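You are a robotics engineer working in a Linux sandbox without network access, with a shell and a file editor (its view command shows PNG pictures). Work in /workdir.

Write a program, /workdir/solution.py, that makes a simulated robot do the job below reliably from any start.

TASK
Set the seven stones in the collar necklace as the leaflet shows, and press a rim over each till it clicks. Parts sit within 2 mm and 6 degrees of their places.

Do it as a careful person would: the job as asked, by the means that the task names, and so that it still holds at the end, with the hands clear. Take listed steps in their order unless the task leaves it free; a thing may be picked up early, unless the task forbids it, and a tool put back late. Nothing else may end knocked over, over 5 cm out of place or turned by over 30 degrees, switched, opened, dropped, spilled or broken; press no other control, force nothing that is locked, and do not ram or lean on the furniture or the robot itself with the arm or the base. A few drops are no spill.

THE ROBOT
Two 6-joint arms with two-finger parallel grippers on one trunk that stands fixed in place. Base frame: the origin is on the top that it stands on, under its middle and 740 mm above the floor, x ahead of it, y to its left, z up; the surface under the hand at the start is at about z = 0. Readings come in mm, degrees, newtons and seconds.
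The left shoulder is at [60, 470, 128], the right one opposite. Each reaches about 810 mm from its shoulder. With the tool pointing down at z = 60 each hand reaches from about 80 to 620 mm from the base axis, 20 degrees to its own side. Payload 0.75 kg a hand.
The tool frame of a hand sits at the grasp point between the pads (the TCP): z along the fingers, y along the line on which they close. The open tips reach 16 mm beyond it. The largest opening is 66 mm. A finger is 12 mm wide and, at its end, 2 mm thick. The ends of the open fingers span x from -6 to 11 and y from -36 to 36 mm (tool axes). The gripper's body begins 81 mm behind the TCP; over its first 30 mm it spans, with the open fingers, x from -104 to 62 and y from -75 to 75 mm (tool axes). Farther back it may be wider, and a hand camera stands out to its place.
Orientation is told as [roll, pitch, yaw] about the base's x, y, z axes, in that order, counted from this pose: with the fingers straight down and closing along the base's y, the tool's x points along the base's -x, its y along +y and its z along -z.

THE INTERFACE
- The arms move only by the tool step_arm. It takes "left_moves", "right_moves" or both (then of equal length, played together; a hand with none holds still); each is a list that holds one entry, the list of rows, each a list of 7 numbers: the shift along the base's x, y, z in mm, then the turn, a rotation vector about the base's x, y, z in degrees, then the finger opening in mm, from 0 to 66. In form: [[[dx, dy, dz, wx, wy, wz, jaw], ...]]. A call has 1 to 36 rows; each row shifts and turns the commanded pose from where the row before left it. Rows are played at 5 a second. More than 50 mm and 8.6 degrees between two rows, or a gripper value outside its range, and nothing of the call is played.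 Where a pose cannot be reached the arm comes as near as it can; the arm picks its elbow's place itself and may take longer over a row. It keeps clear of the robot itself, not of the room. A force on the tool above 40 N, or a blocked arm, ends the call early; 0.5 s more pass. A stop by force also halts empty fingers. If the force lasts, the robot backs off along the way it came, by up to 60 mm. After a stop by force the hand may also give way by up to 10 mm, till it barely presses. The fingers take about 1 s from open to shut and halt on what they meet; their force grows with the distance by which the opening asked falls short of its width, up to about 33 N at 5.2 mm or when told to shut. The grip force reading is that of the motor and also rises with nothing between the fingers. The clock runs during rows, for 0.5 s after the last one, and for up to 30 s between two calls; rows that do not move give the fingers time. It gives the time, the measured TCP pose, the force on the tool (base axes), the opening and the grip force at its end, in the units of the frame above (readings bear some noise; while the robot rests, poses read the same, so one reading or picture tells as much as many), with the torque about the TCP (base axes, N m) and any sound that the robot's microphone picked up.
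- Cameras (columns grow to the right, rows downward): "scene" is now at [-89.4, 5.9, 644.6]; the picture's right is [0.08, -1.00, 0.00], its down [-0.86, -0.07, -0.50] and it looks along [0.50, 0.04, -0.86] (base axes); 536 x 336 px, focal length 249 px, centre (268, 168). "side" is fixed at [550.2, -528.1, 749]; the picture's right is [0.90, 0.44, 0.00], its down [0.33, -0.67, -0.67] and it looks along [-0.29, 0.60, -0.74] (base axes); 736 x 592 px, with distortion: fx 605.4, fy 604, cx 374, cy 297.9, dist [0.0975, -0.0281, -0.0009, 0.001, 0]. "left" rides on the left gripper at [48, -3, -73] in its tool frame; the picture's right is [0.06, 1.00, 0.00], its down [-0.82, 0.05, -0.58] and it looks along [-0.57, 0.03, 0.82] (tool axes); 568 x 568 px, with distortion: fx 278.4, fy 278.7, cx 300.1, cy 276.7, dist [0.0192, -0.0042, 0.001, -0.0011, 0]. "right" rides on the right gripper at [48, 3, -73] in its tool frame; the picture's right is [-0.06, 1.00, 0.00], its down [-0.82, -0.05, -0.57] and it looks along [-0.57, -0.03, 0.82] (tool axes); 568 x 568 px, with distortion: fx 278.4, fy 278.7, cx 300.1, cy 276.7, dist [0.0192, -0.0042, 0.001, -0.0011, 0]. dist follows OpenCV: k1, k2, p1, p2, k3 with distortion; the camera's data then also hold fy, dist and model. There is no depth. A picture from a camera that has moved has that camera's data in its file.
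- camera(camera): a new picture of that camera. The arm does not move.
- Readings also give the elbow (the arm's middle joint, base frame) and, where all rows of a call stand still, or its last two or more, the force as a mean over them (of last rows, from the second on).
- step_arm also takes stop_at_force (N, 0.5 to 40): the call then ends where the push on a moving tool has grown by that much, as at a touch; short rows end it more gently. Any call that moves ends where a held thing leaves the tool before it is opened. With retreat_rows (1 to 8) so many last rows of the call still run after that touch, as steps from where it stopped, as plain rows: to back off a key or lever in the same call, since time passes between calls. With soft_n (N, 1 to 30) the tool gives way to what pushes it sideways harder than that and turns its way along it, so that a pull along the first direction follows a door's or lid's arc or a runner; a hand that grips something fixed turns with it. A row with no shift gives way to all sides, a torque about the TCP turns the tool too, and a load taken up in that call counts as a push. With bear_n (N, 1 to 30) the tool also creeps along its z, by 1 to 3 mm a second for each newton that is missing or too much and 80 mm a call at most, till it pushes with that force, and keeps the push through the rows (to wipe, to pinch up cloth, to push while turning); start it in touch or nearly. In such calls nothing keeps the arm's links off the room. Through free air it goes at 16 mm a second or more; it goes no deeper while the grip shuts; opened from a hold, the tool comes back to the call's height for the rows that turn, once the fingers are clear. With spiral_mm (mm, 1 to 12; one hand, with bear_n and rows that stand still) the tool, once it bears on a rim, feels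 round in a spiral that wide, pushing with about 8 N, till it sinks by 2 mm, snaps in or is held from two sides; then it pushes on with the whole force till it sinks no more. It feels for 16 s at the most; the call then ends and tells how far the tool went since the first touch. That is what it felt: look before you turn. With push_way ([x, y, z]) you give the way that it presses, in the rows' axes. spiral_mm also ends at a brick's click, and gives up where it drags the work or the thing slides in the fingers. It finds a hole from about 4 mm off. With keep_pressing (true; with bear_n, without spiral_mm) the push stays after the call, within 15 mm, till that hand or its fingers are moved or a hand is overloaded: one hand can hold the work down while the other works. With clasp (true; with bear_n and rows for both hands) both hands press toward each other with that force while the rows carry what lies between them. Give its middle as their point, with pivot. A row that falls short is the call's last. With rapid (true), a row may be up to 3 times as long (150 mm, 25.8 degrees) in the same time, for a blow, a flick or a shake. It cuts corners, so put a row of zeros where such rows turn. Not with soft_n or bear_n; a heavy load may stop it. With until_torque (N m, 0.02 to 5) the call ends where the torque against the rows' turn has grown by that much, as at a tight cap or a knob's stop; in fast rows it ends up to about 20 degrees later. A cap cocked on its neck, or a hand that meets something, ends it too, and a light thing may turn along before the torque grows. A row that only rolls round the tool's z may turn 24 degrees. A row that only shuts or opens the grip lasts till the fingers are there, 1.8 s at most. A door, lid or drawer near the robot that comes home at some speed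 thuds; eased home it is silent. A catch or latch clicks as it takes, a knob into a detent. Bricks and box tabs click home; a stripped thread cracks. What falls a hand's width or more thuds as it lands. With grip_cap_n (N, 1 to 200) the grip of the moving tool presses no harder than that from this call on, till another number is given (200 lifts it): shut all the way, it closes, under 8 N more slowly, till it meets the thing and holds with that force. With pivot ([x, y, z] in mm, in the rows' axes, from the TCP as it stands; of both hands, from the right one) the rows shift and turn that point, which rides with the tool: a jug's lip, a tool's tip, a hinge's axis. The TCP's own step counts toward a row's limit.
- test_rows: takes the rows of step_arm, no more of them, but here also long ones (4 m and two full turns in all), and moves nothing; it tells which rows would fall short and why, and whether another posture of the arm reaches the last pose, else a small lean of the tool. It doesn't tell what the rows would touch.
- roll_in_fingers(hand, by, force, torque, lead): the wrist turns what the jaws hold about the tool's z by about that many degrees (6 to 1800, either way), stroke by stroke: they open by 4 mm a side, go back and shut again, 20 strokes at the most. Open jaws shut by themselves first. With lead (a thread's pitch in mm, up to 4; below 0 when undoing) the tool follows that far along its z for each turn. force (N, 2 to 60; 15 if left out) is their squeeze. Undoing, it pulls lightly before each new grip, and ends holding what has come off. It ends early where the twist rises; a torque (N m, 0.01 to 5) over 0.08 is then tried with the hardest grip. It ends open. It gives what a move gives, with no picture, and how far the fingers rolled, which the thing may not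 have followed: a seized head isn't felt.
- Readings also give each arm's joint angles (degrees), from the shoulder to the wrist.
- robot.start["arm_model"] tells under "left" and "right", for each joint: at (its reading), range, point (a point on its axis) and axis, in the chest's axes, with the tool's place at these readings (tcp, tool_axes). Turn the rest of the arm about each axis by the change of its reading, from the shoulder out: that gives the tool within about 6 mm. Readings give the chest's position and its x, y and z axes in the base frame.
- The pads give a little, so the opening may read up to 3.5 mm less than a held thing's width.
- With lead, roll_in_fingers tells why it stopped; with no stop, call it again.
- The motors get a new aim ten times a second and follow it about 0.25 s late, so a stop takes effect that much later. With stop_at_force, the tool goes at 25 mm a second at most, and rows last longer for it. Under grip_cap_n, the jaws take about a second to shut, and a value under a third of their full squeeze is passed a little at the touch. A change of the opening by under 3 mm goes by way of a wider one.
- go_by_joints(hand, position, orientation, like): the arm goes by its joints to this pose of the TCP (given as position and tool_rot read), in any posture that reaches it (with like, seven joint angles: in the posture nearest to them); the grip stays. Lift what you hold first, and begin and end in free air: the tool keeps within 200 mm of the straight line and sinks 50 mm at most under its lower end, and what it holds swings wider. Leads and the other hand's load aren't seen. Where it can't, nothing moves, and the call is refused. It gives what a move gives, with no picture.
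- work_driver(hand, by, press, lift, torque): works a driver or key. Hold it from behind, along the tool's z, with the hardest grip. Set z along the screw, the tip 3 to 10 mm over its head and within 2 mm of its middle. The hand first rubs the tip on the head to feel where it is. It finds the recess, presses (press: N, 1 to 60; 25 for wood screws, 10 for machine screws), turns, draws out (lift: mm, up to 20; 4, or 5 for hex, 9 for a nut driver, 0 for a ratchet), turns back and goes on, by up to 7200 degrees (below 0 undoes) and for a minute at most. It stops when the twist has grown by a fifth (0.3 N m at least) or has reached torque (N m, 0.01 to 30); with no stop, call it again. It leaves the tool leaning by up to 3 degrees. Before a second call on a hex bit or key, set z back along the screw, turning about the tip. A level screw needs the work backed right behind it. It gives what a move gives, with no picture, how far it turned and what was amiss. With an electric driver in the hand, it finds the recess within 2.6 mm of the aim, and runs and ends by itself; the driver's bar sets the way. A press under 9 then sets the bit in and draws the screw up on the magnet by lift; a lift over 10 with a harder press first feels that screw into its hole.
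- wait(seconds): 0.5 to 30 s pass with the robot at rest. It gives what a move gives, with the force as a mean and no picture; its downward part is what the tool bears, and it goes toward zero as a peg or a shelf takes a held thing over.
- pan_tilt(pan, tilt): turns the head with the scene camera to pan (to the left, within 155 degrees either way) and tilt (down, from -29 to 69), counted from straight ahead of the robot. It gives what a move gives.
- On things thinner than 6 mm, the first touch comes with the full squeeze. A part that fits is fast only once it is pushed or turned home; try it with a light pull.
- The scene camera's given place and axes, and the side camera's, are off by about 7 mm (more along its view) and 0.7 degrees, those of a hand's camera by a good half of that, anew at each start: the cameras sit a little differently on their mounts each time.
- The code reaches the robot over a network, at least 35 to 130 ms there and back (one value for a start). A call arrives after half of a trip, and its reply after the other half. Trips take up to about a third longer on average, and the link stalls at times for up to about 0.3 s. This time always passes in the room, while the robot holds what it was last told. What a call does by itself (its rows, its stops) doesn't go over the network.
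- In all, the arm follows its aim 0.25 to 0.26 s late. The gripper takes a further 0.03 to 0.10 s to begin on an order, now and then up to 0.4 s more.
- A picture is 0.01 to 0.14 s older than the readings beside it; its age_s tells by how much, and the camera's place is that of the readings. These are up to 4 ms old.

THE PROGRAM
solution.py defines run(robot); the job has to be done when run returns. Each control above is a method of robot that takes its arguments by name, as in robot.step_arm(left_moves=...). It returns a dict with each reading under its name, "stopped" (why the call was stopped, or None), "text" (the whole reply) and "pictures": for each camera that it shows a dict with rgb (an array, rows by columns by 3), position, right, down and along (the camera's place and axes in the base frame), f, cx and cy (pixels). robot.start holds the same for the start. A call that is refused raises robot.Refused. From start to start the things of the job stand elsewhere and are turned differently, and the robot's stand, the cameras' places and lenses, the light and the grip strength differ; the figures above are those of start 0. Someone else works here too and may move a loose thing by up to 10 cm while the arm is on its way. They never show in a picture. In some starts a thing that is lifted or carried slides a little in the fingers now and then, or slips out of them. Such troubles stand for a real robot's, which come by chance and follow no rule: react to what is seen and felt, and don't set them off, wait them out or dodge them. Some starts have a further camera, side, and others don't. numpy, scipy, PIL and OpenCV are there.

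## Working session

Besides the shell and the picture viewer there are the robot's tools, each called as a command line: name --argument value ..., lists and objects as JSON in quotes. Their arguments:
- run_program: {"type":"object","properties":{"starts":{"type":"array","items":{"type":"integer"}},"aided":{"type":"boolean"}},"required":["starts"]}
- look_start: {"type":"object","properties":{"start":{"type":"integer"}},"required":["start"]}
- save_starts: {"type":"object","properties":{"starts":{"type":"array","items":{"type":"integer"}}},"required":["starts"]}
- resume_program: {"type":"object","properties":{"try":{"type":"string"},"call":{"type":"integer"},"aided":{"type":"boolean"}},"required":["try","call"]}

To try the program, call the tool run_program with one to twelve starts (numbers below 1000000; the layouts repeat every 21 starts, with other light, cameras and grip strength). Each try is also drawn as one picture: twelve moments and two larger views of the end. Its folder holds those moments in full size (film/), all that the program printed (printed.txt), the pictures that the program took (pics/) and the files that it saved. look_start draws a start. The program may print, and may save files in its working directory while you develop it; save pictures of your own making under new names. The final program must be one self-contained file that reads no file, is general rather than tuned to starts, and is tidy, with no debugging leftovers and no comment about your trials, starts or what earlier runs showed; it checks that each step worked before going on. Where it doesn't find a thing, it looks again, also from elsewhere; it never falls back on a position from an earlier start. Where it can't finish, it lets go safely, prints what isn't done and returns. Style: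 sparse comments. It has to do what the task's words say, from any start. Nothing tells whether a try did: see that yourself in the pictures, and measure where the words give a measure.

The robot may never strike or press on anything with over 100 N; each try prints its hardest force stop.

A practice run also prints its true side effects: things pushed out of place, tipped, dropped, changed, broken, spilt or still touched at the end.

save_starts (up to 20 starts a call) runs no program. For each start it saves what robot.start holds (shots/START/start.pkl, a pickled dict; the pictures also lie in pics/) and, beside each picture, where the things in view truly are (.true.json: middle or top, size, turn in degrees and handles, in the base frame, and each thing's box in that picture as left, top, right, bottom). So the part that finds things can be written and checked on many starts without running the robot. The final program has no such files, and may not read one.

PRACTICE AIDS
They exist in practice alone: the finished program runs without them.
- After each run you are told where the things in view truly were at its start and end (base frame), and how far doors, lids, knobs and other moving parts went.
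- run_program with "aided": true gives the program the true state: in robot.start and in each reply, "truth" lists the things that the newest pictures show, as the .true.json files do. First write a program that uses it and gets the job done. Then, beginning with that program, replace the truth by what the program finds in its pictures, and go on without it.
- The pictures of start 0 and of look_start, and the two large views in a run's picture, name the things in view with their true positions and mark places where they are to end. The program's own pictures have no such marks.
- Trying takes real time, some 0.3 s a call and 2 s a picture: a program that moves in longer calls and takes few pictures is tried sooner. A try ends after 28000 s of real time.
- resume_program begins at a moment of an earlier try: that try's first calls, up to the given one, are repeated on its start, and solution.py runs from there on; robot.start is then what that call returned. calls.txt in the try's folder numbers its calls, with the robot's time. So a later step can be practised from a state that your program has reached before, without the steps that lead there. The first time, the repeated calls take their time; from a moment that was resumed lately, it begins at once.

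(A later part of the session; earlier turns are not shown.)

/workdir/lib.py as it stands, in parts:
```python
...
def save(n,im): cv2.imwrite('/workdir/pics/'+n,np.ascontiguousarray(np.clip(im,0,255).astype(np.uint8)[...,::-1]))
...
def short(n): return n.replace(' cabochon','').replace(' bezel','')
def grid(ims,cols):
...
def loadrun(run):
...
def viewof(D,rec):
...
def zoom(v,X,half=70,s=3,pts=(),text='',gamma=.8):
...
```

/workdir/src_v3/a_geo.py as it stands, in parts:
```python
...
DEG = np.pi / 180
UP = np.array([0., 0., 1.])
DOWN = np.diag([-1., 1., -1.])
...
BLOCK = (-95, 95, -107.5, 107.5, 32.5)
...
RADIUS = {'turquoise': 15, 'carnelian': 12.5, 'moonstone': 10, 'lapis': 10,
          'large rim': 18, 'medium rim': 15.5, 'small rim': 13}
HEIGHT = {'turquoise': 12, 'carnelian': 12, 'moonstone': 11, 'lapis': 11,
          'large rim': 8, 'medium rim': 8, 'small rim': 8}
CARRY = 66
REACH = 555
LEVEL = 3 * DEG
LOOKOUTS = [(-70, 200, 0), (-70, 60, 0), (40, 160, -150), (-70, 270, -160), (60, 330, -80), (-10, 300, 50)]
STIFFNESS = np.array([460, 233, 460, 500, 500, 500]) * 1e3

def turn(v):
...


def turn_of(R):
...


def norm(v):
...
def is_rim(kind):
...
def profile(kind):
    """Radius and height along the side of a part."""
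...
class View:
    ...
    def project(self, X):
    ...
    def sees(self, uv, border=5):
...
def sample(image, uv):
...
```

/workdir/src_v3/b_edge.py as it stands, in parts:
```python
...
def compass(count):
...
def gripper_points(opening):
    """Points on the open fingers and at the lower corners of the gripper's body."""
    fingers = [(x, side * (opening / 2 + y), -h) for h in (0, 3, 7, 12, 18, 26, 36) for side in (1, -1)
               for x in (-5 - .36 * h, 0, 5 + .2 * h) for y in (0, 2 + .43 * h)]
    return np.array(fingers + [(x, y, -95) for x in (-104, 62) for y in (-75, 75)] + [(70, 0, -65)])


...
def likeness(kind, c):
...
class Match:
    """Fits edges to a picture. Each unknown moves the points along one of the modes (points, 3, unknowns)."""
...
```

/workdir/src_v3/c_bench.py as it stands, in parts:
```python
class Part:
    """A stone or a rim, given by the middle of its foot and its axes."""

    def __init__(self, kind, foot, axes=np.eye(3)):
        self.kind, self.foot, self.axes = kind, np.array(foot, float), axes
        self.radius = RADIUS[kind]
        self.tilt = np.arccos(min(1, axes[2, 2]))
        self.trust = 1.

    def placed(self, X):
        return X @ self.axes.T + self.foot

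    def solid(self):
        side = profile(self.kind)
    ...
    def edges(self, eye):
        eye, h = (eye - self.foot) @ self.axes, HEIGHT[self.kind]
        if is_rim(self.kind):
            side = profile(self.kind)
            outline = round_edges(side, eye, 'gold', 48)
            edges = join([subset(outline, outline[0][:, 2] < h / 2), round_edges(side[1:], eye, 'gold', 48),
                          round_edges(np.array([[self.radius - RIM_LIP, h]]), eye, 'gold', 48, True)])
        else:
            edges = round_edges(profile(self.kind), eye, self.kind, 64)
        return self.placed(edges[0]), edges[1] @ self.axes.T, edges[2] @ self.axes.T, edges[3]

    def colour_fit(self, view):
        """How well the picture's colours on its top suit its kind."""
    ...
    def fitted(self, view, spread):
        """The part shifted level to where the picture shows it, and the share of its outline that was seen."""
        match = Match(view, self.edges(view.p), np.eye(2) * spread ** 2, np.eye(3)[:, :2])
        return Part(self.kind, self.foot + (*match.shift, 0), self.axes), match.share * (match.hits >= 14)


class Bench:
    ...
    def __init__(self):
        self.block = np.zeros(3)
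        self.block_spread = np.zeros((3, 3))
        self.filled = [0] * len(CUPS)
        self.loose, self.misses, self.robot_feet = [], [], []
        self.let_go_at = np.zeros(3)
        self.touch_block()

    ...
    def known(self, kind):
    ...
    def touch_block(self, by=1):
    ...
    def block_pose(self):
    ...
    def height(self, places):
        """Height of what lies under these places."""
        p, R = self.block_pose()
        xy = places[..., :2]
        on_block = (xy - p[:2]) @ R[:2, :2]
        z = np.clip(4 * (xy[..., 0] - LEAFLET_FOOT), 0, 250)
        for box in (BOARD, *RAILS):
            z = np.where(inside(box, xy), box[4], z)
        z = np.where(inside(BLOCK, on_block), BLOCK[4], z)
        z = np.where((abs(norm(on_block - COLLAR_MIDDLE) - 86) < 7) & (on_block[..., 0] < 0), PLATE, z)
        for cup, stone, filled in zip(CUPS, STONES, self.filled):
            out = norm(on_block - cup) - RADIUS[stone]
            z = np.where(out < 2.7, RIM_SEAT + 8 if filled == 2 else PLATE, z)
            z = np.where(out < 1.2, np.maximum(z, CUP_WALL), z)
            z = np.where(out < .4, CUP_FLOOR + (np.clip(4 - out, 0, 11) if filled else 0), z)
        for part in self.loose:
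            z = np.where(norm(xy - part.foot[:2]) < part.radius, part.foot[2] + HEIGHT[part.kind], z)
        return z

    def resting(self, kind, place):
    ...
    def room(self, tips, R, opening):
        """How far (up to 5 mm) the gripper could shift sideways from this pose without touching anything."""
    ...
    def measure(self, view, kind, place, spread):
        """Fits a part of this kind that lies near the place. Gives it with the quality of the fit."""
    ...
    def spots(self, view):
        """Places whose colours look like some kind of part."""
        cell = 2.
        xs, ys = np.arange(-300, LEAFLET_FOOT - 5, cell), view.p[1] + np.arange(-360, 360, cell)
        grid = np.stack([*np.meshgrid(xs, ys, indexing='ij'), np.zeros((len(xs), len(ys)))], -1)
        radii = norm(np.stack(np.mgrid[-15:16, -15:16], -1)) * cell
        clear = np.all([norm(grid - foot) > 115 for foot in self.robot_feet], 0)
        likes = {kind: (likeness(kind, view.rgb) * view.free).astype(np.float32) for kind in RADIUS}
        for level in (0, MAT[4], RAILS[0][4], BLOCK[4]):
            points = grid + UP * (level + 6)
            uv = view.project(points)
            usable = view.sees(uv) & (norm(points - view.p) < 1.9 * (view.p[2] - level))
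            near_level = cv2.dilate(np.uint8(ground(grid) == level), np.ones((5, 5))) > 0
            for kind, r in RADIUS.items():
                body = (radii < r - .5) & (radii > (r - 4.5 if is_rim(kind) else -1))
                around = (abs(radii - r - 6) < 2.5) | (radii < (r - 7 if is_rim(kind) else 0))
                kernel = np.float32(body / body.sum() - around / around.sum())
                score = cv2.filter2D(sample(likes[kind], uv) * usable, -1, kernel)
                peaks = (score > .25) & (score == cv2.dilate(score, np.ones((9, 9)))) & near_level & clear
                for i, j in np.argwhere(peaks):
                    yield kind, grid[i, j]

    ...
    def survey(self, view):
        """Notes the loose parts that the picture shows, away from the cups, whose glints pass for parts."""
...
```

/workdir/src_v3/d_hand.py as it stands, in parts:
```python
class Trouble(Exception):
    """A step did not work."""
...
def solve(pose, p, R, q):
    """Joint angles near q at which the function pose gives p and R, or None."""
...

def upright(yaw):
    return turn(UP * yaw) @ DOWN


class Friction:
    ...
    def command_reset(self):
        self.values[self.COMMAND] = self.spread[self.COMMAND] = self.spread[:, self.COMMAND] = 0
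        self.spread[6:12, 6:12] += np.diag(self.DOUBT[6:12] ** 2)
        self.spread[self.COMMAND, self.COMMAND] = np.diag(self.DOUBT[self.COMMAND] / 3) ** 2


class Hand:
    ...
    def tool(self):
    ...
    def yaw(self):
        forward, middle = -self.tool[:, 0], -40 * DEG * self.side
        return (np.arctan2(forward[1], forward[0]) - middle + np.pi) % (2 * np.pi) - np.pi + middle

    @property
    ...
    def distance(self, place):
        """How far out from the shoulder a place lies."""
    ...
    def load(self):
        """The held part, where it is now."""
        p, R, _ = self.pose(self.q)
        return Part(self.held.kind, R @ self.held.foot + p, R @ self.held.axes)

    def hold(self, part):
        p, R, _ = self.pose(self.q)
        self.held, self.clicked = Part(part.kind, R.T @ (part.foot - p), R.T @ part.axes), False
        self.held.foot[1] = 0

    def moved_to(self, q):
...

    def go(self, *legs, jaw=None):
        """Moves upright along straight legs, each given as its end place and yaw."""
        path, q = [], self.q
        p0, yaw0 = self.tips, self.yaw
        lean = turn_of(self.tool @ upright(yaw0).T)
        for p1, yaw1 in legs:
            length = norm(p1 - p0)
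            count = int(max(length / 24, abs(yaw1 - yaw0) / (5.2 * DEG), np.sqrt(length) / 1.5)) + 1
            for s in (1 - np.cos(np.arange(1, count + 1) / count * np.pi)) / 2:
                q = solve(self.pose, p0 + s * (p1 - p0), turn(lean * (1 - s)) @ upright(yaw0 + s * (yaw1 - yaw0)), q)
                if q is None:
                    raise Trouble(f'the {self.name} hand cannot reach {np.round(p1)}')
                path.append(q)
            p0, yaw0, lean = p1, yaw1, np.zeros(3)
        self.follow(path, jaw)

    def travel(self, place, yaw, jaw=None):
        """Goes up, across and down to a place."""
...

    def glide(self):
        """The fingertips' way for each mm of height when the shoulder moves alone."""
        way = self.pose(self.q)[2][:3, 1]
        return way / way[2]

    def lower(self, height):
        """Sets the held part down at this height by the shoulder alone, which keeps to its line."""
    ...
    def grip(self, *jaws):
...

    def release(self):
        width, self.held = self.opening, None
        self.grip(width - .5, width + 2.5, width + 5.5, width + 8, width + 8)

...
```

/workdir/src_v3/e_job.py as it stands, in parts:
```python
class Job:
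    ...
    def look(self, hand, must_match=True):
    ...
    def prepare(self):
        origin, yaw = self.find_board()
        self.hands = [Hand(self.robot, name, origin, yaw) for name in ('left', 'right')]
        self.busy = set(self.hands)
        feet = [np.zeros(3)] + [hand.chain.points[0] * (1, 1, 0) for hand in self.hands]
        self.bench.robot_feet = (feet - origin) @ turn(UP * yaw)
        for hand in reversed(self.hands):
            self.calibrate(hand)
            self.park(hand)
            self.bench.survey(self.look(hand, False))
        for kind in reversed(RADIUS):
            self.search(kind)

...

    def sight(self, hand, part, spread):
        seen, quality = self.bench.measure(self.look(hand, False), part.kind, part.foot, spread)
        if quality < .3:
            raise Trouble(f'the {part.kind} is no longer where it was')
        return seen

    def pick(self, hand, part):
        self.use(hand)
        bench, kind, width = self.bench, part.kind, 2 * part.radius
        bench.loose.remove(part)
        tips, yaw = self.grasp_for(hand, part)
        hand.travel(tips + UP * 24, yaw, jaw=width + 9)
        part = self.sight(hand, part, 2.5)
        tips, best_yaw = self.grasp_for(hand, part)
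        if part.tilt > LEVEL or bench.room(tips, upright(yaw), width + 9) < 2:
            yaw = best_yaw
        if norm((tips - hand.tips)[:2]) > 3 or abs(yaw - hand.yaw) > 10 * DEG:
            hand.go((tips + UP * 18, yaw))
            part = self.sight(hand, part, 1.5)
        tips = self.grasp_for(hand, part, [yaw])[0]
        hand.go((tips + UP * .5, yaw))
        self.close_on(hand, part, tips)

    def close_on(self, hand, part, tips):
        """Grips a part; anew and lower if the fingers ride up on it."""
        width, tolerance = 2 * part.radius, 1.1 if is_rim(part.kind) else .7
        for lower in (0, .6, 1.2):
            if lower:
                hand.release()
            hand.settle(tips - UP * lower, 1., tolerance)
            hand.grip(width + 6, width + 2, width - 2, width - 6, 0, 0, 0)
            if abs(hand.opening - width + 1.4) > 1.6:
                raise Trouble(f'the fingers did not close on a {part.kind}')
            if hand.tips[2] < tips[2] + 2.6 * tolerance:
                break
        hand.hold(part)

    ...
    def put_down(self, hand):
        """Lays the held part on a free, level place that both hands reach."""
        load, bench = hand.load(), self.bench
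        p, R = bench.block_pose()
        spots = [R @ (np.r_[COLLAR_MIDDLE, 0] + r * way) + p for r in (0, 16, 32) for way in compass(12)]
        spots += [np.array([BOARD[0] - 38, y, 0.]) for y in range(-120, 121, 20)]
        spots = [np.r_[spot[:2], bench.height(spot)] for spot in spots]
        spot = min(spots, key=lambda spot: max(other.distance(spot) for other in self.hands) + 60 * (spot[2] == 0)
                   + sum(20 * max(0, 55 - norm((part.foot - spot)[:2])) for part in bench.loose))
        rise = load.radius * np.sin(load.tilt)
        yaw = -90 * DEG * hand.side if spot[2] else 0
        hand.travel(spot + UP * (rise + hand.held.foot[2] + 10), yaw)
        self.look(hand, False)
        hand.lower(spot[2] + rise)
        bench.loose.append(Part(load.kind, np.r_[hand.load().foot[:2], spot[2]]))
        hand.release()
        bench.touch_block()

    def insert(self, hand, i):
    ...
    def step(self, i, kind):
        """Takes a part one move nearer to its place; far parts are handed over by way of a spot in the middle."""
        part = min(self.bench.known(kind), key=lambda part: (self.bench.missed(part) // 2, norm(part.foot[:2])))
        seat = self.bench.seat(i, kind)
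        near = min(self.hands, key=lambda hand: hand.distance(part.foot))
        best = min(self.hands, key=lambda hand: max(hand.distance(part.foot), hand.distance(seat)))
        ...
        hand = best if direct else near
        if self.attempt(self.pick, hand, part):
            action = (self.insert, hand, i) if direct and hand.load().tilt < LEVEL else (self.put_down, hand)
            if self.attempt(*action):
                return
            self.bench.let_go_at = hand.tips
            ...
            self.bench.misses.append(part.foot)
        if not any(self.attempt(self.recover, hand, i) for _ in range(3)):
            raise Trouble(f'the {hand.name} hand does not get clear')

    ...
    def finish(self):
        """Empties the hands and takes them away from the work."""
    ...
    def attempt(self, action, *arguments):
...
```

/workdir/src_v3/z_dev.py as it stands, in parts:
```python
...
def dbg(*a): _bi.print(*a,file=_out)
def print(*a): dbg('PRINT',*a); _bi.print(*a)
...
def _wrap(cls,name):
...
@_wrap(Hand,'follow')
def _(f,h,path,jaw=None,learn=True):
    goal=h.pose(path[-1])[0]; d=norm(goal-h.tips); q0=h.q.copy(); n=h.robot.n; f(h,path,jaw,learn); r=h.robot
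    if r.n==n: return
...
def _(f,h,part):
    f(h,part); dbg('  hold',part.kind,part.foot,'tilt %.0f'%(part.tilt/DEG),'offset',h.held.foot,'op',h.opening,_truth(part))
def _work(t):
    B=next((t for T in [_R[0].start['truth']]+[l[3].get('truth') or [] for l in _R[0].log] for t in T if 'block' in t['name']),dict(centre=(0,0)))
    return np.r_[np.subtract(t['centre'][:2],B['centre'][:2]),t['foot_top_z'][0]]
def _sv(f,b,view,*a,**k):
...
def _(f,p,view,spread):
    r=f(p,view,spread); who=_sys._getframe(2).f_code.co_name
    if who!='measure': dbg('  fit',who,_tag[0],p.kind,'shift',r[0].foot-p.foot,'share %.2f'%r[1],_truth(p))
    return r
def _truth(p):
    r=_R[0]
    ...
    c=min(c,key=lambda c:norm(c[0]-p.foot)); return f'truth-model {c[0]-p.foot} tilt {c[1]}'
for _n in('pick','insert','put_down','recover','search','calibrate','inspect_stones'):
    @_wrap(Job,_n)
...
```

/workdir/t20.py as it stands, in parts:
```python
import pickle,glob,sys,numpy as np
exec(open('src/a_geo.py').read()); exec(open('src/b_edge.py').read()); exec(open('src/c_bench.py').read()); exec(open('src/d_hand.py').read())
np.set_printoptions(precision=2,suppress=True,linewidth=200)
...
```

```bash
cd /workdir; cat > t60.py <<'E'
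from lib import *
import sys
def over(p):
    h=profile(p.kind)[-1,1]
    return Part(p.kind,p.foot+h*p.axes[:,2],p.axes*(1,-1,-1))
rows=[];ims=[]
for run in ['016_start57','016_start63','016_start64','016_start66','016_start55','016_start56','017_start70']:
    D=loadrun(run)
    B=next(t for T in [D['start']['truth']]+[l[3].get('truth') or [] for l in D['log']] for t in T if 'block' in t['name'])
    cnt=Counter()
    for rec in D['views']:
        n,h,tag,p,R,gain,tips=rec[:7]
        if tag!='pick' or tips[2]>75: continue
        T=[t for t in D['reply'][n].get('truth') or [] if 'cabo' in t['name'] or 'rim' in t['name']]
        W=lambda t:np.r_[np.subtract(t['centre'][:2],B['centre'][:2]),t['foot_top_z'][0]]
        if not T: continue
        t=min(T,key=lambda t:norm((W(t)-tips)[:2]))
        if norm((W(t)-tips)[:2])>10 or 8<t['tilt']<165: continue
        kind=short(t['name']); inv=t['tilt']>90
        cnt[kind,inv]+=1
        if cnt[kind,inv]>3: continue
        v=viewof(D,rec); f=W(t); f[2]=min((0,8,16.2,32.5,37.8,40.4),key=lambda z:abs(z-f[2]))
        a=Part(kind,f); out=[]
        for m in (a,over(a)):
            m,s=m.fitted(v,2.5); m,s=m.fitted(v,1.); out.append((m,s))
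        M=Match(v,out[0][0].edges(v.p),np.eye(3)*16.)
        print(run,n,kind,'INV' if inv else '   ','z %.0f'%f[2],'up %.2f inv %.2f'%(out[0][1],out[1][1]),'dz %.1f'%M.shift[2], '<<<' if (out[1][1]>out[0][1])!=inv else '')
        if inv and cnt[kind,inv]==1 or (not inv and cnt[kind,inv]==1 and run=='016_start63'): ims.append(zoom(v,f+UP*5,60,2,text=f'{run[9:]} {kind} {t["tilt"]}'))
save('g2.png',grid(ims,6))
E
timeout 550 python t60.py | sort -k3,3 -k4,5 | awk '{print}' | cut -c5- | head -150
```

```text
start66 80 carnelian     z 0 up 1.00 inv 0.77 dz 1.4 
start55 41 carnelian     z 16 up 0.98 inv 0.78 dz 0.8 
start55 89 carnelian     z 16 up 0.97 inv 0.84 dz 2.1 
start56 122 carnelian     z 16 up 0.97 inv 0.69 dz 1.9 
start57 46 carnelian     z 16 up 1.00 inv 0.70 dz 0.1 
start57 59 carnelian     z 16 up 0.98 inv 0.86 dz 1.7 
start63 44 carnelian     z 16 up 1.00 inv 0.70 dz 1.4 
start63 59 carnelian     z 16 up 1.00 inv 0.75 dz 1.5 
start64 45 carnelian     z 16 up 0.98 inv 0.81 dz 1.3 
start64 57 carnelian     z 16 up 1.00 inv 0.94 dz 2.4 
start66 46 carnelian     z 16 up 1.00 inv 0.75 dz 1.1 
start66 97 carnelian     z 16 up 1.00 inv 0.78 dz 1.2 
start70 61 carnelian     z 16 up 1.00 inv 0.70 dz 0.1 
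start70 74 carnelian     z 16 up 1.00 inv 0.88 dz 1.6 
start56 105 carnelian     z 32 up 1.00 inv 0.66 dz -1.4 
start70 85 carnelian     z 32 up 1.00 inv 0.69 dz -1.5 
start57 497 carnelian     z 38 up 0.55 inv 0.42 dz -8.2 
start55 149 lapis     z 16 up 0.98 inv 0.78 dz -0.3 
start55 164 lapis     z 16 up 0.95 inv 0.77 dz 0.4 
start56 269 lapis     z 16 up 0.91 inv 0.77 dz 1.7 
start56 283 lapis     z 16 up 0.89 inv 0.83 dz 1.9 
start57 103 lapis     z 16 up 0.97 inv 0.78 dz -0.6 
start57 131 lapis     z 16 up 0.98 inv 0.84 dz 1.1 
start63 112 lapis     z 16 up 0.97 inv 0.81 dz 1.4 
start63 128 lapis     z 16 up 0.98 inv 0.84 dz 1.7 
start64 108 lapis     z 16 up 0.92 inv 0.86 dz 0.5 
start64 122 lapis     z 16 up 0.97 inv 0.86 dz 2.1 
start66 144 lapis     z 16 up 1.00 inv 0.83 dz -0.5 
start66 158 lapis     z 16 up 1.00 inv 0.83 dz 1.2 
start70 153 lapis     z 16 up 0.98 inv 0.83 dz -0.4 
start70 167 lapis     z 16 up 1.00 inv 0.86 dz -0.2 
start56 293 lapis     z 32 up 0.95 inv 0.69 dz -3.6 
start63 139 lapis     z 32 up 1.00 inv 0.66 dz -3.0 
start64 132 lapis     z 32 up 1.00 inv 0.80 dz -2.6 
start70 178 lapis     z 32 up 1.00 inv 0.69 dz -2.4 
start57 737 lapis     z 38 up 1.00 inv 0.91 dz -1.8 
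start55 175 lapis INV z 32 up 0.92 inv 1.00 dz 5.3 
start55 177 lapis INV z 32 up 0.73 inv 1.00 dz 5.4 
start57 113 lapis INV z 8 up 0.75 inv 0.94 dz 6.7 
start57 115 lapis INV z 8 up 0.72 inv 0.92 dz 7.7 
start57 595 lapis INV z 38 up 0.83 inv 0.97 dz 4.9 
start55 569 large rim     z 16 up 0.76 inv 0.41 dz -0.5 
start56 316 large rim     z 16 up 0.58 inv 0.40 dz 0.3 
start56 339 large rim     z 32 up 0.71 inv 0.47 dz -1.7 
start56 366 large rim     z 32 up 0.72 inv 0.57 dz -1.2 
start57 147 large rim     z 16 up 0.71 inv 0.50 dz -1.0 
start57 149 large rim     z 16 up 0.72 inv 0.45 dz 0.3 
start57 164 large rim     z 0 up 0.74 inv 0.49 dz 0.2 
start63 157 large rim     z 16 up 0.69 inv 0.36 dz 0.5 
start64 151 large rim     z 16 up 0.74 inv 0.38 dz 0.3 
start66 181 large rim     z 16 up 0.83 inv 0.35 dz -0.3 
start66 191 large rim     z 0 up 0.68 inv 0.42 dz -1.4 
start66 193 large rim     z 0 up 0.64 inv 0.48 dz -1.9 
start70 193 large rim     z 16 up 0.74 inv 0.45 dz -0.0 
start70 218 large rim     z 32 up 0.75 inv 0.68 dz -0.9 
start70 243 large rim     z 32 up 0.68 inv 0.61 dz -1.0 
start55 586 medium rim     z 16 up 0.67 inv 0.42 dz 1.0 
start55 595 medium rim     z 32 up 0.68 inv 0.59 dz -2.3 
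start55 623 medium rim     z 32 up 0.76 inv 0.55 dz -1.8 
start57 181 medium rim     z 16 up 0.67 inv 0.44 dz 0.9 
start57 191 medium rim     z 0 up 0.70 inv 0.51 dz -1.6 
start57 205 medium rim     z 16 up 0.67 inv 0.43 dz 0.4 
start63 173 medium rim     z 16 up 0.61 inv 0.43 dz 0.2 
start63 189 medium rim     z 16 up 0.68 inv 0.46 dz 0.6 
start64 166 medium rim     z 16 up 0.70 inv 0.43 dz 0.1 
start66 208 medium rim     z 16 up 0.81 inv 0.47 dz 0.7 
start66 218 medium rim     z 0 up 0.66 inv 0.54 dz -2.0 
start66 220 medium rim     z 0 up 0.68 inv 0.44 dz -1.9 
start64 176 medium rim INV z 8 up 0.64 inv 0.64 dz -2.7 
start64 187 medium rim INV z 32 up 0.65 inv 0.80 dz -3.5 
start64 213 medium rim INV z 32 up 0.67 inv 0.73 dz 3.2 
start66 239 medium rim INV z 0 up 0.68 inv 0.77 dz -1.3 
start66 266 medium rim INV z 0 up 0.62 inv 0.73 dz -6.8 
start66 303 medium rim INV z 0 up 0.63 inv 0.59 dz 1.4 <<<
start55 107 moonstone     z 16 up 0.98 inv 0.95 dz 2.3 
start55 124 moonstone     z 16 up 1.00 inv 1.00 dz 2.8 
start57 74 moonstone     z 16 up 1.00 inv 1.00 dz 1.7 
start57 88 moonstone     z 16 up 1.00 inv 1.00 dz 2.3 
start63 75 moonstone     z 16 up 1.00 inv 0.94 dz 1.6 
start63 87 moonstone     z 16 up 1.00 inv 1.00 dz 2.1 
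start64 70 moonstone     z 16 up 1.00 inv 1.00 dz 2.1 
start64 82 moonstone     z 16 up 1.00 inv 1.00 dz 2.5 
start66 111 moonstone     z 16 up 0.98 inv 0.97 dz 1.9 
start66 127 moonstone     z 16 up 1.00 inv 1.00 dz 2.3 
start70 107 moonstone     z 16 up 1.00 inv 1.00 dz 1.5 
start70 121 moonstone     z 16 up 1.00 inv 1.00 dz 1.9 
start56 153 moonstone     z 32 up 0.92 inv 0.88 dz 1.4 
start56 164 moonstone     z 32 up 0.94 inv 0.94 dz 1.5 
start56 175 moonstone     z 32 up 1.00 inv 0.98 dz 1.3 
start63 96 moonstone     z 32 up 1.00 inv 0.84 dz 0.4 
start64 92 moonstone     z 32 up 1.00 inv 0.95 dz 0.7 
start70 131 moonstone     z 32 up 1.00 inv 0.73 dz -0.6 
start57 298 moonstone     z 38 up 0.95 inv 0.89 dz 2.1 
start55 657 small rim     z 16 up 0.68 inv 0.43 dz -0.7 
start55 668 small rim     z 32 up 0.69 inv 0.59 dz -2.7 
start55 678 small rim     z 32 up 0.67 inv 0.59 dz -2.7 
start57 226 small rim     z 16 up 0.73 inv 0.54 dz 0.2 
start57 392 small rim     z 16 up 0.72 inv 0.60 dz 0.5 
start57 438 small rim     z 0 up 0.81 inv 0.45 dz -0.3 
start63 200 small rim     z 16 up 0.66 inv 0.45 dz -0.7 
start63 422 small rim     z 0 up 0.75 inv 0.56 dz 0.2 
start63 441 small rim     z 16 up 0.65 inv 0.52 dz -1.0 
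start57 1038 small rim INV z 0 up 0.55 inv 0.80 dz -4.9 
start57 235 small rim INV z 16 up 0.75 inv 0.63 dz -0.6 <<<
start57 245 small rim INV z 16 up 0.66 inv 0.68 dz -2.0 
start63 210 small rim INV z 32 up 0.67 inv 0.78 dz -3.8 
start63 236 small rim INV z 32 up 0.63 inv 0.74 dz -3.6 
start63 250 small rim INV z 32 up 0.65 inv 0.72 dz 2.4 
start70 28 turquoise     z 0 up 0.97 inv 0.77 dz -0.3 
start70 30 turquoise     z 0 up 0.97 inv 0.80 dz -0.1 
start55 28 turquoise     z 8 up 1.00 inv 0.75 dz 2.1 
start57 30 turquoise     z 8 up 1.00 inv 0.80 dz 1.3 
start63 28 turquoise     z 8 up 1.00 inv 0.77 dz 1.0 
start64 28 turquoise     z 8 up 0.98 inv 0.67 dz 1.4 
start64 30 turquoise     z 8 up 1.00 inv 0.70 dz 1.4 
start66 28 turquoise     z 8 up 0.92 inv 0.77 dz 1.7 
start66 30 turquoise     z 8 up 1.00 inv 0.83 dz 1.8 
start56 44 turquoise INV z 0 up 0.55 inv 0.69 dz 14.2 
start56 46 turquoise INV z 0 up 0.44 inv 0.61 dz 14.4 
start70 40 turquoise INV z 0 up 0.69 inv 1.00 dz 7.9 
start70 42 turquoise INV z 0 up 0.64 inv 0.98 dz 7.8 
```

View /workdir/pics/g2.png

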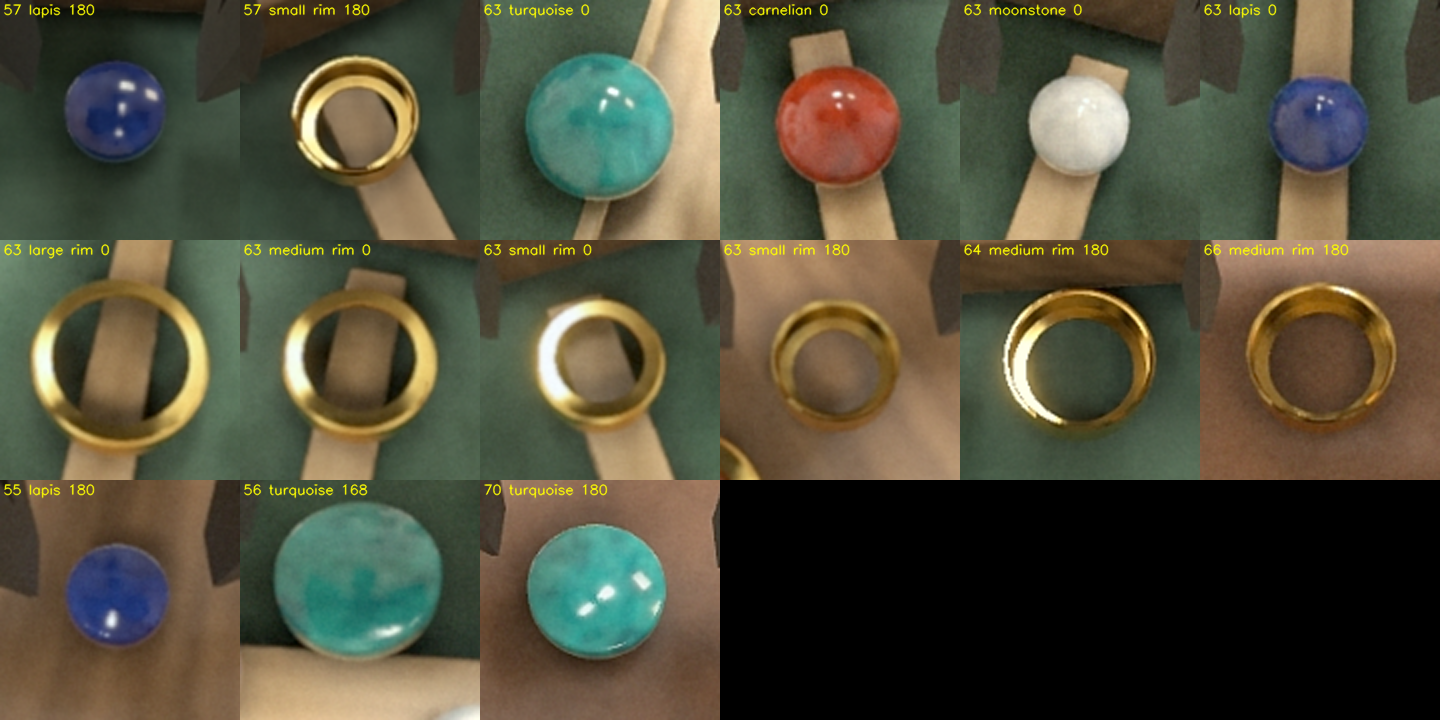

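```bash
cd /workdir; cat > t61.py <<'E'
from lib import *
import sys
def over(p):
    h=profile(p.kind)[-1,1]
    return Part(p.kind,p.foot+h*p.axes[:,2],p.axes*(1,-1,-1))
def lip(m,v,d):
    uv=v.project(m.placed(compass(48)*(m.radius-d)+UP*7.5)); uv=uv[v.sees(uv)]
    return likeness(m.kind,sample(v.rgb,uv)).mean()
for run in ['016_start57','016_start63','016_start64','016_start66','016_start55','016_start56','017_start70','017_start53','017_start58','017_start61','017_start65','017_start67']:
    D=loadrun(run)
    B=next(t for T in [D['start']['truth']]+[l[3].get('truth') or [] for l in D['log']] for t in T if 'block' in t['name'])
    cnt=Counter()
    for rec in D['views']:
        n,h,tag,p,R,gain,tips=rec[:7]
        if tag!='pick' or tips[2]>75: continue
        T=[t for t in D['reply'][n].get('truth') or [] if 'cabo' in t['name'] or 'rim' in t['name']]
        W=lambda t:np.r_[np.subtract(t['centre'][:2],B['centre'][:2]),t['foot_top_z'][0]]
        if not T: continue
        t=min(T,key=lambda t:norm((W(t)-tips)[:2]))
        if norm((W(t)-tips)[:2])>10 or 8<t['tilt']<165: continue
        kind=short(t['name']); inv=t['tilt']>90
        if not is_rim(kind): continue
        f=W(t); f[2]=min((0,8,16.2,32.5,37.8,40.4),key=lambda z:abs(z-f[2]))
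        cnt[kind,inv,f[2]]+=1
        if cnt[kind,inv,f[2]]>1+inv: continue
        v=viewof(D,rec)
        a=Part(kind,f); out=[]
        for m in (a,over(a)):
            m,s=m.fitted(v,2.5); m,s=m.fitted(v,1.); out.append((s,m.colour_fit(v),lip(m,v,3.2),m))
        a=out[0][3]; b=out[1][3]
        d=np.array(out[0][:3])-out[1][:3]
        print('INV' if inv else 'UP ',run[9:],n,kind,'z %.0f'%f[2],d,'same', '%.2f %.2f'%(lip(a,v,3.2)-lip(over(a),v,3.2),lip(over(b),v,3.2)-lip(b,v,3.2)), 'apart %.1f'%norm((a.foot-b.foot)[:2]))
E
timeout 550 python t61.py | sort
```

```text
INV 57 1038 small rim z 0 [-0.25  0.    0.  ] same 0.27 -0.22 apart 2.0
INV 57 1040 small rim z 0 [-0.21 -0.    0.  ] same 0.22 -0.22 apart 2.0
INV 57 235 small rim z 16 [ 0.12 -0.08 -0.01] same 0.03 0.03 apart 0.4
INV 57 245 small rim z 16 [-0.01 -0.07 -0.06] same 0.01 -0.04 apart 0.5
INV 63 210 small rim z 32 [-0.11 -0.12 -0.2 ] same -0.20 -0.22 apart 0.5
INV 63 236 small rim z 32 [-0.11 -0.03 -0.08] same -0.08 -0.08 apart 0.2
INV 63 377 small rim z 40 [-0.05 -0.01  0.01] same 0.01 -0.01 apart 0.8
INV 63 396 small rim z 0 [-0.13 -0.02 -0.13] same -0.08 -0.22 apart 0.9
INV 63 470 small rim z 8 [-0.14 -0.01 -0.13] same -0.12 -0.15 apart 1.1
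INV 63 480 small rim z 0 [ 0.03 -0.07 -0.18] same -0.18 -0.18 apart 0.2
INV 63 580 small rim z 40 [-0.12  0.02 -0.01] same 0.26 -0.13 apart 2.3
INV 64 176 medium rim z 8 [-0.01  0.03 -0.05] same -0.01 -0.16 apart 1.0
INV 64 187 medium rim z 32 [-0.15 -0.01 -0.13] same -0.13 -0.10 apart 0.3
INV 64 213 medium rim z 32 [-0.06  0.05 -0.  ] same -0.01 -0.05 apart 1.1
INV 66 239 medium rim z 0 [-0.08 -0.    0.  ] same 0.02 -0.14 apart 1.8
INV 66 266 medium rim z 0 [-0.12  0.01  0.  ] same 0.03 -0.16 apart 1.9
UP  53 189 large rim z 16 [ 0.38 -0.05  0.06] same 0.29 -0.05 apart 2.9
UP  53 205 medium rim z 16 [ 0.21  0.12 -0.04] same 0.18 -0.17 apart 2.8
UP  53 236 small rim z 16 [0.24 0.01 0.03] same 0.05 -0.24 apart 2.6
UP  53 246 small rim z 32 [0.03 0.01 0.04] same -0.06 -0.04 apart 2.8
UP  55 569 large rim z 16 [0.35 0.02 0.04] same 0.30 -0.01 apart 3.2
UP  55 586 medium rim z 16 [ 0.25 -0.04 -0.  ] same 0.22 -0.03 apart 3.0
UP  55 595 medium rim z 32 [0.09 0.   0.  ] same 0.09 -0.11 apart 2.6
UP  55 657 small rim z 16 [0.25 0.01 0.03] same 0.11 -0.21 apart 2.8
UP  55 668 small rim z 32 [0.11 0.   0.  ] same 0.08 -0.10 apart 2.6
UP  55 870 small rim z 40 [0.04 0.07 0.26] same 0.47 -0.31 apart 2.9
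UP  56 316 large rim z 16 [ 0.18 -0.04  0.07] same 0.32 -0.18 apart 3.6
UP  56 339 large rim z 32 [ 0.24 -0.    0.03] same 0.20 -0.16 apart 3.3
UP  57 1321 medium rim z 38 [ 0.04  0.   -0.  ] same 0.01 -0.16 apart 2.1
UP  57 147 large rim z 16 [ 0.21 -0.01  0.13] same 0.33 -0.26 apart 3.6
UP  57 164 large rim z 0 [0.25 0.3  0.36] same 0.37 0.36 apart 0.5
UP  57 181 medium rim z 16 [ 0.23  0.02 -0.03] same 0.23 -0.16 apart 3.2
UP  57 191 medium rim z 0 [0.19 0.   0.  ] same 0.20 -0.23 apart 3.1
UP  57 226 small rim z 16 [0.2  0.07 0.1 ] same 0.09 0.06 apart 0.6
UP  57 438 small rim z 0 [0.36 0.   0.  ] same 0.22 -0.16 apart 2.7
UP  58 159 large rim z 16 [0.31 0.   0.05] same 0.28 -0.13 apart 3.1
UP  58 175 medium rim z 16 [ 0.19  0.02 -0.01] same 0.19 -0.12 apart 3.0
UP  58 203 small rim z 16 [0.15 0.01 0.03] same 0.02 -0.22 apart 2.7
UP  58 251 small rim z 32 [0.1  0.03 0.03] same -0.01 -0.11 apart 2.5
UP  61 174 large rim z 16 [ 0.31 -0.04 -0.04] same 0.27 -0.26 apart 2.8
UP  61 187 medium rim z 16 [ 0.15 -0.02 -0.11] same 0.17 -0.16 apart 2.9
UP  61 216 small rim z 16 [0.17 0.04 0.05] same 0.02 -0.00 apart 0.6
UP  61 225 small rim z 32 [ 0.12  0.05 -0.02] same -0.00 -0.10 apart 2.6
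UP  63 157 large rim z 16 [0.33 0.27 0.3 ] same 0.29 0.30 apart 0.3
UP  63 173 medium rim z 16 [ 0.18  0.   -0.01] same 0.24 -0.17 apart 3.2
UP  63 200 small rim z 16 [0.21 0.01 0.04] same 0.09 -0.25 apart 2.6
UP  63 422 small rim z 0 [0.19 0.   0.  ] same 0.20 -0.16 apart 2.4
UP  64 151 large rim z 16 [0.37 0.17 0.16] same 0.24 0.06 apart 3.5
UP  64 166 medium rim z 16 [ 0.27 -0.01 -0.02] same 0.22 -0.22 apart 3.3
UP  65 213 large rim z 16 [0.36 0.05 0.08] same 0.32 -0.01 apart 3.3
UP  65 226 medium rim z 16 [ 0.22  0.03 -0.  ] same 0.21 -0.04 apart 3.2
UP  65 260 small rim z 16 [0.07 0.1  0.09] same 0.11 0.06 apart 0.7
UP  65 302 small rim z 32 [ 0.13  0.01 -0.01] same 0.14 -0.14 apart 3.1
UP  66 181 large rim z 16 [ 0.49 -0.03  0.17] same 0.30 -0.05 apart 2.9
UP  66 191 large rim z 0 [0.26 0.   0.01] same 0.24 -0.17 apart 2.1
UP  66 208 medium rim z 16 [ 0.34 -0.01  0.01] same 0.30 -0.19 apart 2.8
UP  66 218 medium rim z 0 [0.12 0.   0.01] same 0.26 -0.17 apart 2.3
UP  67 175 large rim z 16 [ 0.23 -0.03  0.11] same 0.30 -0.17 apart 3.5
UP  67 191 medium rim z 16 [ 0.09 -0.   -0.  ] same 0.20 -0.16 apart 3.2
UP  67 225 small rim z 16 [-0.    0.02  0.  ] same 0.06 -0.05 apart 0.7
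UP  67 265 small rim z 32 [0.06 0.02 0.03] same -0.01 -0.07 apart 2.7
UP  70 193 large rim z 16 [0.3  0.03 0.09] same 0.29 -0.23 apart 3.1
UP  70 218 large rim z 32 [0.07 0.17 0.23] same 0.18 0.22 apart 0.5
```

```bash
cd /workdir; python - <<'E'
import re
def sub(f,a,b,n=1):
    s=open(f).read(); assert s.count(a)>=1,(f,a); open(f,'w').write(s.replace(a,b) if n==0 else s.replace(a,b,n))
A,B,C,D,E=['src/'+x for x in('a_geo.py','b_edge.py','c_bench.py','d_hand.py','e_job.py')]
sub(A,"LEVEL = 3 * DEG\n","LEVEL = 3 * DEG\nTAKE_PITCH, LEAVE_PITCH = 55 * DEG, -75 * DEG\n")
sub(B,'''    """Points on the open fingers and at the lower corners of the gripper's body."""
    fingers = [(x, side * (opening / 2 + y), -h) for h in (0, 3, 7, 12, 18, 26, 36) for side in (1, -1)
               for x in (-5 - .36 * h, 0, 5 + .2 * h) for y in (0, 2 + .43 * h)]
    return np.array(fingers + [(x, y, -95) for x in (-104, 62) for y in (-75, 75)] + [(70, 0, -65)])
''','''    """Points on the open fingers, the gripper's body, its cameras and the wrist."""
    fingers = [(x, side * (opening / 2 + y), -h) for h in (0, 3, 7, 12, 18, 26, 36, 55) for side in (1, -1)
               for x in (-5 - .36 * h, 0, 5 + .2 * h) for y in (0, 2 + .43 * h)]
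    body = [(x, y, -95) for x in (-35, 25) for y in (-78, -45, 0, 45, 78)]
    cameras = [(x, y, -h) for x, h in ((-70, 120), (-108, 108), (-120, 133), (62, 95)) for y in (-24, 24)]
    return np.r_[fingers, body, cameras, compass(12) * 65 - UP * 214]
''')
sub(C,'''    """A stone or a rim, given by the middle of its foot and its axes."""

    def __init__(self, kind, foot, axes=np.eye(3)):
        self.kind, self.foot, self.axes = kind, np.array(foot, float), axes
''','''    """A stone or a rim, given by the middle of its underside and its axes. It may lie upside down."""

    def __init__(self, kind, foot, axes=np.eye(3), inverted=False):
        self.kind, self.foot, self.axes, self.inverted = kind, np.array(foot, float), axes, inverted
''')
sub(C,'''    def placed(self, X):
        return X @ self.axes.T + self.foot
''','''    def frame(self):
        if self.inverted:
            return self.foot + self.axes[:, 2] * profile(self.kind)[-1, 1], self.axes * (1, -1, -1)
        return self.foot, self.axes

    def placed(self, X):
        p, R = self.frame()
        return X @ R.T + p
''')
sub(C,'''        eye, h = (eye - self.foot) @ self.axes, HEIGHT[self.kind]
''','''        p, R = self.frame()
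        eye, h = (eye - p) @ R, HEIGHT[self.kind]
''')
sub(C,"edges[1] @ self.axes.T, edges[2] @ self.axes.T","edges[1] @ R.T, edges[2] @ R.T")
sub(C,'''        return Part(self.kind, self.foot + (*match.shift, 0), self.axes), match.share * (match.hits >= 14)
''','''        seen = Part(self.kind, self.foot + (*match.shift, 0), self.axes, self.inverted)
        return seen, match.share * (match.hits >= 14)

    def either_way_up(self, view, other_view):
        """The part upright or upside down, whichever two views agree on better."""
        choices = []
        for inverted in (False, True):
            part = Part(self.kind, self.foot, self.axes, inverted)
            (seen, share), (again, other_share) = part.fitted(view, 2.), part.fitted(other_view, 3.)
            choices.append((share + other_share - min(norm(seen.foot - again.foot), 6) / 5, seen))
        return max(choices, key=lambda choice: choice[0])[1]
''')
sub(C,'''        self.loose, self.misses, self.robot_feet = [], [], []
        self.let_go_at = np.zeros(3)
''','''        self.loose, self.misses, self.upset = [], [], set()
        self.pole, self.shoulders = np.zeros(3), []
        self.let_go_at = np.zeros(3)
''')
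sub(C,'''        for part in self.loose:
            z = np.where(norm(xy - part.foot[:2]) < part.radius, part.foot[2] + HEIGHT[part.kind], z)
        return z
''','''        rounds = [(part.foot, part.radius, part.foot[2] + HEIGHT[part.kind]) for part in self.loose]
        for middle, radius, top in rounds + [(self.pole, 48, 70), (self.pole, 30, 600)]:
            z = np.where(norm(xy - middle[:2]) < radius, top, z)
        return z
''')
sub(C,'''        clear = np.all([norm(grid - foot) > 115 for foot in self.robot_feet], 0)
''','''        sight_lines = [grid + (view.p - grid) * z / view.p[2] for z in (0, 35, 70)]
        clear = np.all([norm(grid - shoulder) > 115 for shoulder in self.shoulders]
                       + [norm((p - self.pole)[..., :2]) > 60 for p in sight_lines], 0)
''')
sub(D,'''def upright(yaw):
    return turn(UP * yaw) @ DOWN
''','''def upright(yaw, pitch=0.):
    return turn(UP * yaw) @ DOWN @ turn([0, pitch, 0])
''')
sub(D,'''        self.values[self.COMMAND] = self.spread[self.COMMAND] = self.spread[:, self.COMMAND] = 0
        self.spread[6:12, 6:12] += np.diag(self.DOUBT[6:12] ** 2)
        self.spread[self.COMMAND, self.COMMAND] = np.diag(self.DOUBT[self.COMMAND] / 3) ** 2
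''','''        self.values[self.COMMAND] = self.TYPICAL[self.COMMAND]
        self.spread[self.COMMAND] = self.spread[:, self.COMMAND] = 0
        self.spread[self.COMMAND, self.COMMAND] = np.diag(2 * self.DOUBT[self.COMMAND]) ** 2
''')
sub(D,'''        forward, middle = -self.tool[:, 0], -40 * DEG * self.side
        return (np.arctan2(forward[1], forward[0]) - middle + np.pi) % (2 * np.pi) - np.pi + middle
''','''        across, middle = self.tool[:, 1], -45 * DEG * self.side
        return (np.arctan2(-across[0], across[1]) - middle + np.pi) % (2 * np.pi) - np.pi + middle
''')
sub(D,"return Part(self.held.kind, R @ self.held.foot + p, R @ self.held.axes)","return Part(self.held.kind, R @ self.held.foot + p, R @ self.held.axes, self.held.inverted)")
sub(D,'''        self.held, self.clicked = Part(part.kind, R.T @ (part.foot - p), R.T @ part.axes), False
        self.held.foot[1] = 0
''','''        self.held = Part(part.kind, R.T @ (part.foot - p) * (1, 0, 1), R.T @ part.axes, part.inverted)
        self.clicked = False
''')
sub(D,'''    def go(self, *legs, jaw=None):
        """Moves upright along straight legs, each given as its end place and yaw."""
        path, q = [], self.q
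        p0, yaw0 = self.tips, self.yaw
        lean = turn_of(self.tool @ upright(yaw0).T)
        for p1, yaw1 in legs:
            length = norm(p1 - p0)
            count = int(max(length / 24, abs(yaw1 - yaw0) / (5.2 * DEG), np.sqrt(length) / 1.5)) + 1
            for s in (1 - np.cos(np.arange(1, count + 1) / count * np.pi)) / 2:
                q = solve(self.pose, p0 + s * (p1 - p0), turn(lean * (1 - s)) @ upright(yaw0 + s * (yaw1 - yaw0)), q)
''','''    def go(self, *legs, jaw=None, pitch=0.):
        """Moves along straight legs, each given as its end place and yaw. The first one takes on the pitch."""
        path, q = [], self.q
        p0, yaw0 = self.tips, self.yaw
        lean = turn_of(upright(yaw0, pitch).T @ self.tool)
        for p1, yaw1 in legs:
            length, angle = norm(p1 - p0), max(abs(yaw1 - yaw0), 1.5 * norm(lean))
            count = int(max(length / 24, angle / (5.2 * DEG), np.sqrt(length) / 1.5)) + 1
            for s in (1 - np.cos(np.arange(1, count + 1) / count * np.pi)) / 2:
                R = upright(yaw0 + s * (yaw1 - yaw0), pitch) @ turn(lean * (1 - s))
                q = solve(self.pose, p0 + s * (p1 - p0), R, q)
''')
sub(D,'''    def glide(self):''','''    def slant(self, place, yaw, pitch):
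        """Brings the pitched hand down to a place."""
        self.go((place + UP * 8, yaw), pitch=pitch)
        for tolerance in np.linspace(1.2, 3, 6):
            self.go((place, yaw), pitch=pitch)
            if norm(place - self.tips) < tolerance:
                return
        raise Trouble(f'the {self.name} hand does not settle')

    def glide(self):''')
sub(E,'''        self.bench.robot_feet = (feet - origin) @ turn(UP * yaw)
''','''        self.bench.pole, *self.bench.shoulders = (feet - origin) @ turn(UP * yaw)
''')
sub(E,'''    def sight(self, hand, part, spread):
        seen, quality = self.bench.measure(self.look(hand, False), part.kind, part.foot, spread)
        if quality < .3:
            raise Trouble(f'the {part.kind} is no longer where it was')
        return seen
''','''    def look_aside(self, hand, part, yaw):
        """A view of a part from one side, for telling which way up it lies."""
        across = upright(yaw)[:, 1]
        across *= np.copysign(85, across @ (np.array([-40, 150 * hand.side, 0]) - part.foot))
        hand.travel(np.r_[(part.foot + across)[:2], CARRY], yaw, jaw=66)
        return self.look(hand, False)

    def sight(self, hand, part, spread, aside=None):
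        view = self.look(hand, False)
        seen, quality = self.bench.measure(view, part.kind, part.foot, spread)
        if quality < .3:
            raise Trouble(f'the {part.kind} is no longer where it was')
        return seen.either_way_up(view, aside) if aside and seen.tilt < LEVEL else seen
''')
sub(E,'''        hand.travel(tips + UP * 24, yaw, jaw=width + 9)
        part = self.sight(hand, part, 2.5)
''','''        aside = self.look_aside(hand, part, yaw) if kind in bench.upset else None
        hand.travel(tips + UP * 24, yaw, jaw=width + 9)
        part = self.sight(hand, part, 2.5, aside)
''')
sub(E,"part = self.sight(hand, part, 1.5)","part = self.sight(hand, part, 2.5 if part.inverted else 1.5, aside)")
sub(E,'''        width, tolerance = 2 * part.radius, 1.1 if is_rim(part.kind) else .7
''','''        tolerance = 1.1 if is_rim(part.kind) else .7
''')
sub(E,'''            hand.grip(width + 6, width + 2, width - 2, width - 6, 0, 0, 0)
            if abs(hand.opening - width + 1.4) > 1.6:
                raise Trouble(f'the fingers did not close on a {part.kind}')
''','''            hand.shut_on(part)
''')
sub(D,'''    def release(self):''','''    def shut_on(self, part):
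        width = 2 * part.radius
        self.grip(width + 6, width + 2, width - 2, width - 6, 0, 0, 0)
        if abs(self.opening - width + 1.4) > 1.6:
            raise Trouble(f'the fingers did not close on a {part.kind}')

    def release(self):''')
sub(E,'''        load, bench = hand.load(), self.bench
        p, R = bench.block_pose()
''','''        bench = self.bench
        p, R = bench.block_pose()
''')
sub(E,'''        rise = load.radius * np.sin(load.tilt)
        yaw = -90 * DEG * hand.side if spot[2] else 0
        hand.travel(spot + UP * (rise + hand.held.foot[2] + 10), yaw)
        self.look(hand, False)
        hand.lower(spot[2] + rise)
        bench.loose.append(Part(load.kind, np.r_[hand.load().foot[:2], spot[2]]))
        hand.release()
        bench.touch_block()
''','''        self.lay(hand, spot, -90 * DEG * hand.side if spot[2] else 0)

    def lay(self, hand, spot, yaw):
        load = hand.load()
        rise = load.radius * np.sin(load.tilt)
        hand.travel(spot + UP * (rise + hand.held.foot[2] + 10), yaw)
        self.look(hand, False)
        hand.lower(spot[2] + rise)
        self.bench.loose.append(Part(load.kind, np.r_[hand.load().foot[:2], spot[2]], inverted=load.inverted))
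        hand.release()
        self.bench.touch_block()

    def turn_over(self, hand):
        """Lays the part on a corner of the block, where the hand can lean far enough to turn it right side up."""
        bench, width = self.bench, 2 * hand.held.radius
        p, R = bench.block_pose()
        corner, half_turn = R @ (-70, 86 * hand.side, BLOCK[4]) + p, np.pi * hand.side
        yaw = max(np.array([-15, -25, -35]) * DEG * hand.side,
                  key=lambda yaw: bench.room(corner + UP * 7, upright(yaw - half_turn, TAKE_PITCH), width + 9)
                  + bench.room(corner + UP * 12, upright(yaw, LEAVE_PITCH), width + 9))
        self.lay(hand, corner, yaw - half_turn)
        part, above = bench.loose.pop(), corner + UP * 35
        hand.go((above, yaw - half_turn))
        hand.go((above, yaw - half_turn), pitch=TAKE_PITCH, jaw=width + 9)
        part, share = part.fitted(self.look(hand), 2.)
        if share < .3:
            raise Trouble(f'the {part.kind} is no longer where it was')
        hand.slant(part.foot + UP * 9 + 4 * hand.tool[:, 2], yaw - half_turn, TAKE_PITCH)
        hand.shut_on(part)
        hand.hold(part)
        hand.go((above, yaw - half_turn), pitch=TAKE_PITCH)
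        hand.go((above + UP * 10, yaw - half_turn), (above + UP * 10, yaw))
        self.look(hand, False)
        hand.go((above, yaw), pitch=LEAVE_PITCH)
        hanging = hand.tips[2] - hand.load().solid()[:, 2].min()
        hand.slant(corner + UP * (max(hanging, 8) + 1.5) + 10 * hand.tool[:, 2] * (1, 1, 0), yaw, LEAVE_PITCH)
        hand.release()
        hand.go((above, yaw), pitch=LEAVE_PITCH)
        hand.go((above + UP * 30, yaw), jaw=66)
        bench.survey(self.look(hand, False))
''')
sub(E,'''            action = (self.insert, hand, i) if direct and hand.load().tilt < LEVEL else (self.put_down, hand)
            if self.attempt(*action):
''','''            action = (self.insert, hand, i) if direct and hand.load().tilt < LEVEL else (self.put_down, hand)
            if self.attempt(*((self.turn_over, hand) if hand.held.inverted else action)):
''')
sub(E,'''        if not any(self.attempt(self.recover''','''        self.bench.upset.add(kind)
        if not any(self.attempt(self.recover''')
Z='src/z_dev.py'
sub(Z,"def _(f,h,path,jaw=None,learn=True):\n    goal","def _(f,h,path,jaw=None,learn=True):\n    goal")
sub(Z,"'calibrate','inspect_stones')","'calibrate','inspect_stones','turn_over')")
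sub(Z,"dbg('  hold',part.kind,","dbg('  hold','INV' if part.inverted else '',part.kind,")
sub(Z,"def _truth(p):","""@_wrap(Part,'either_way_up')
def _(f,p,*v):
    r=f(p,*v); out=[]
    for inv in (False,True):
        q=Part(p.kind,p.foot,p.axes,inv); (a,s),(b,t)=q.fitted(v[0],2.),q.fitted(v[1],3.); out.append('%.2f %.2f d%.1f m%.2f'%(s,t,norm(a.foot-b.foot),s+t-min(6,norm(a.foot-b.foot))/5))
    dbg('  WAYUP',p.kind,'z%.0f'%p.foot[2],'INV' if r.inverted else 'UP',out,_truth(r)); return r
def _truth(p):""")
sub(Z,"if who!='measure':","if who not in('measure','either_way_up','_'):")
E
cat > x5.py <<'E'


def _flips(robot):
    job = Job(robot); _J[0]=job
    job.prepare(); b=job.bench; b.upset=set(RADIUS)
    kinds=list(RADIUS); robot.rng.shuffle(kinds)
    for kind in kinds[:5]:
        try:
            part=min(b.known(kind),key=lambda p:norm(p.foot[:2]))
            hand=min(job.hands,key=lambda h:h.distance(part.foot)); home=part.foot.copy()
            job.pick(hand,part)
            for k in range(3):
                dbg('FLIP',k,kind,'believed inverted',hand.held.inverted)
                if k and not hand.held.inverted: break
                job.turn_over(hand)
                if not any(norm(p.foot[:2]-(-70,86*hand.side))<40 for p in b.known(kind)): raise Trouble('lost after flip')
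                part=min(b.known(kind),key=lambda p:norm(p.foot[:2]-(-70,86*hand.side)))
                job.pick(hand,part)
            job.lay(hand,home,0)
        except Trouble as t:
            print(t); job.attempt(job.recover,hand,0)
    job.finish()
_run=_flips
E
./mk.sh x5.py
```

```text
(no output)
```

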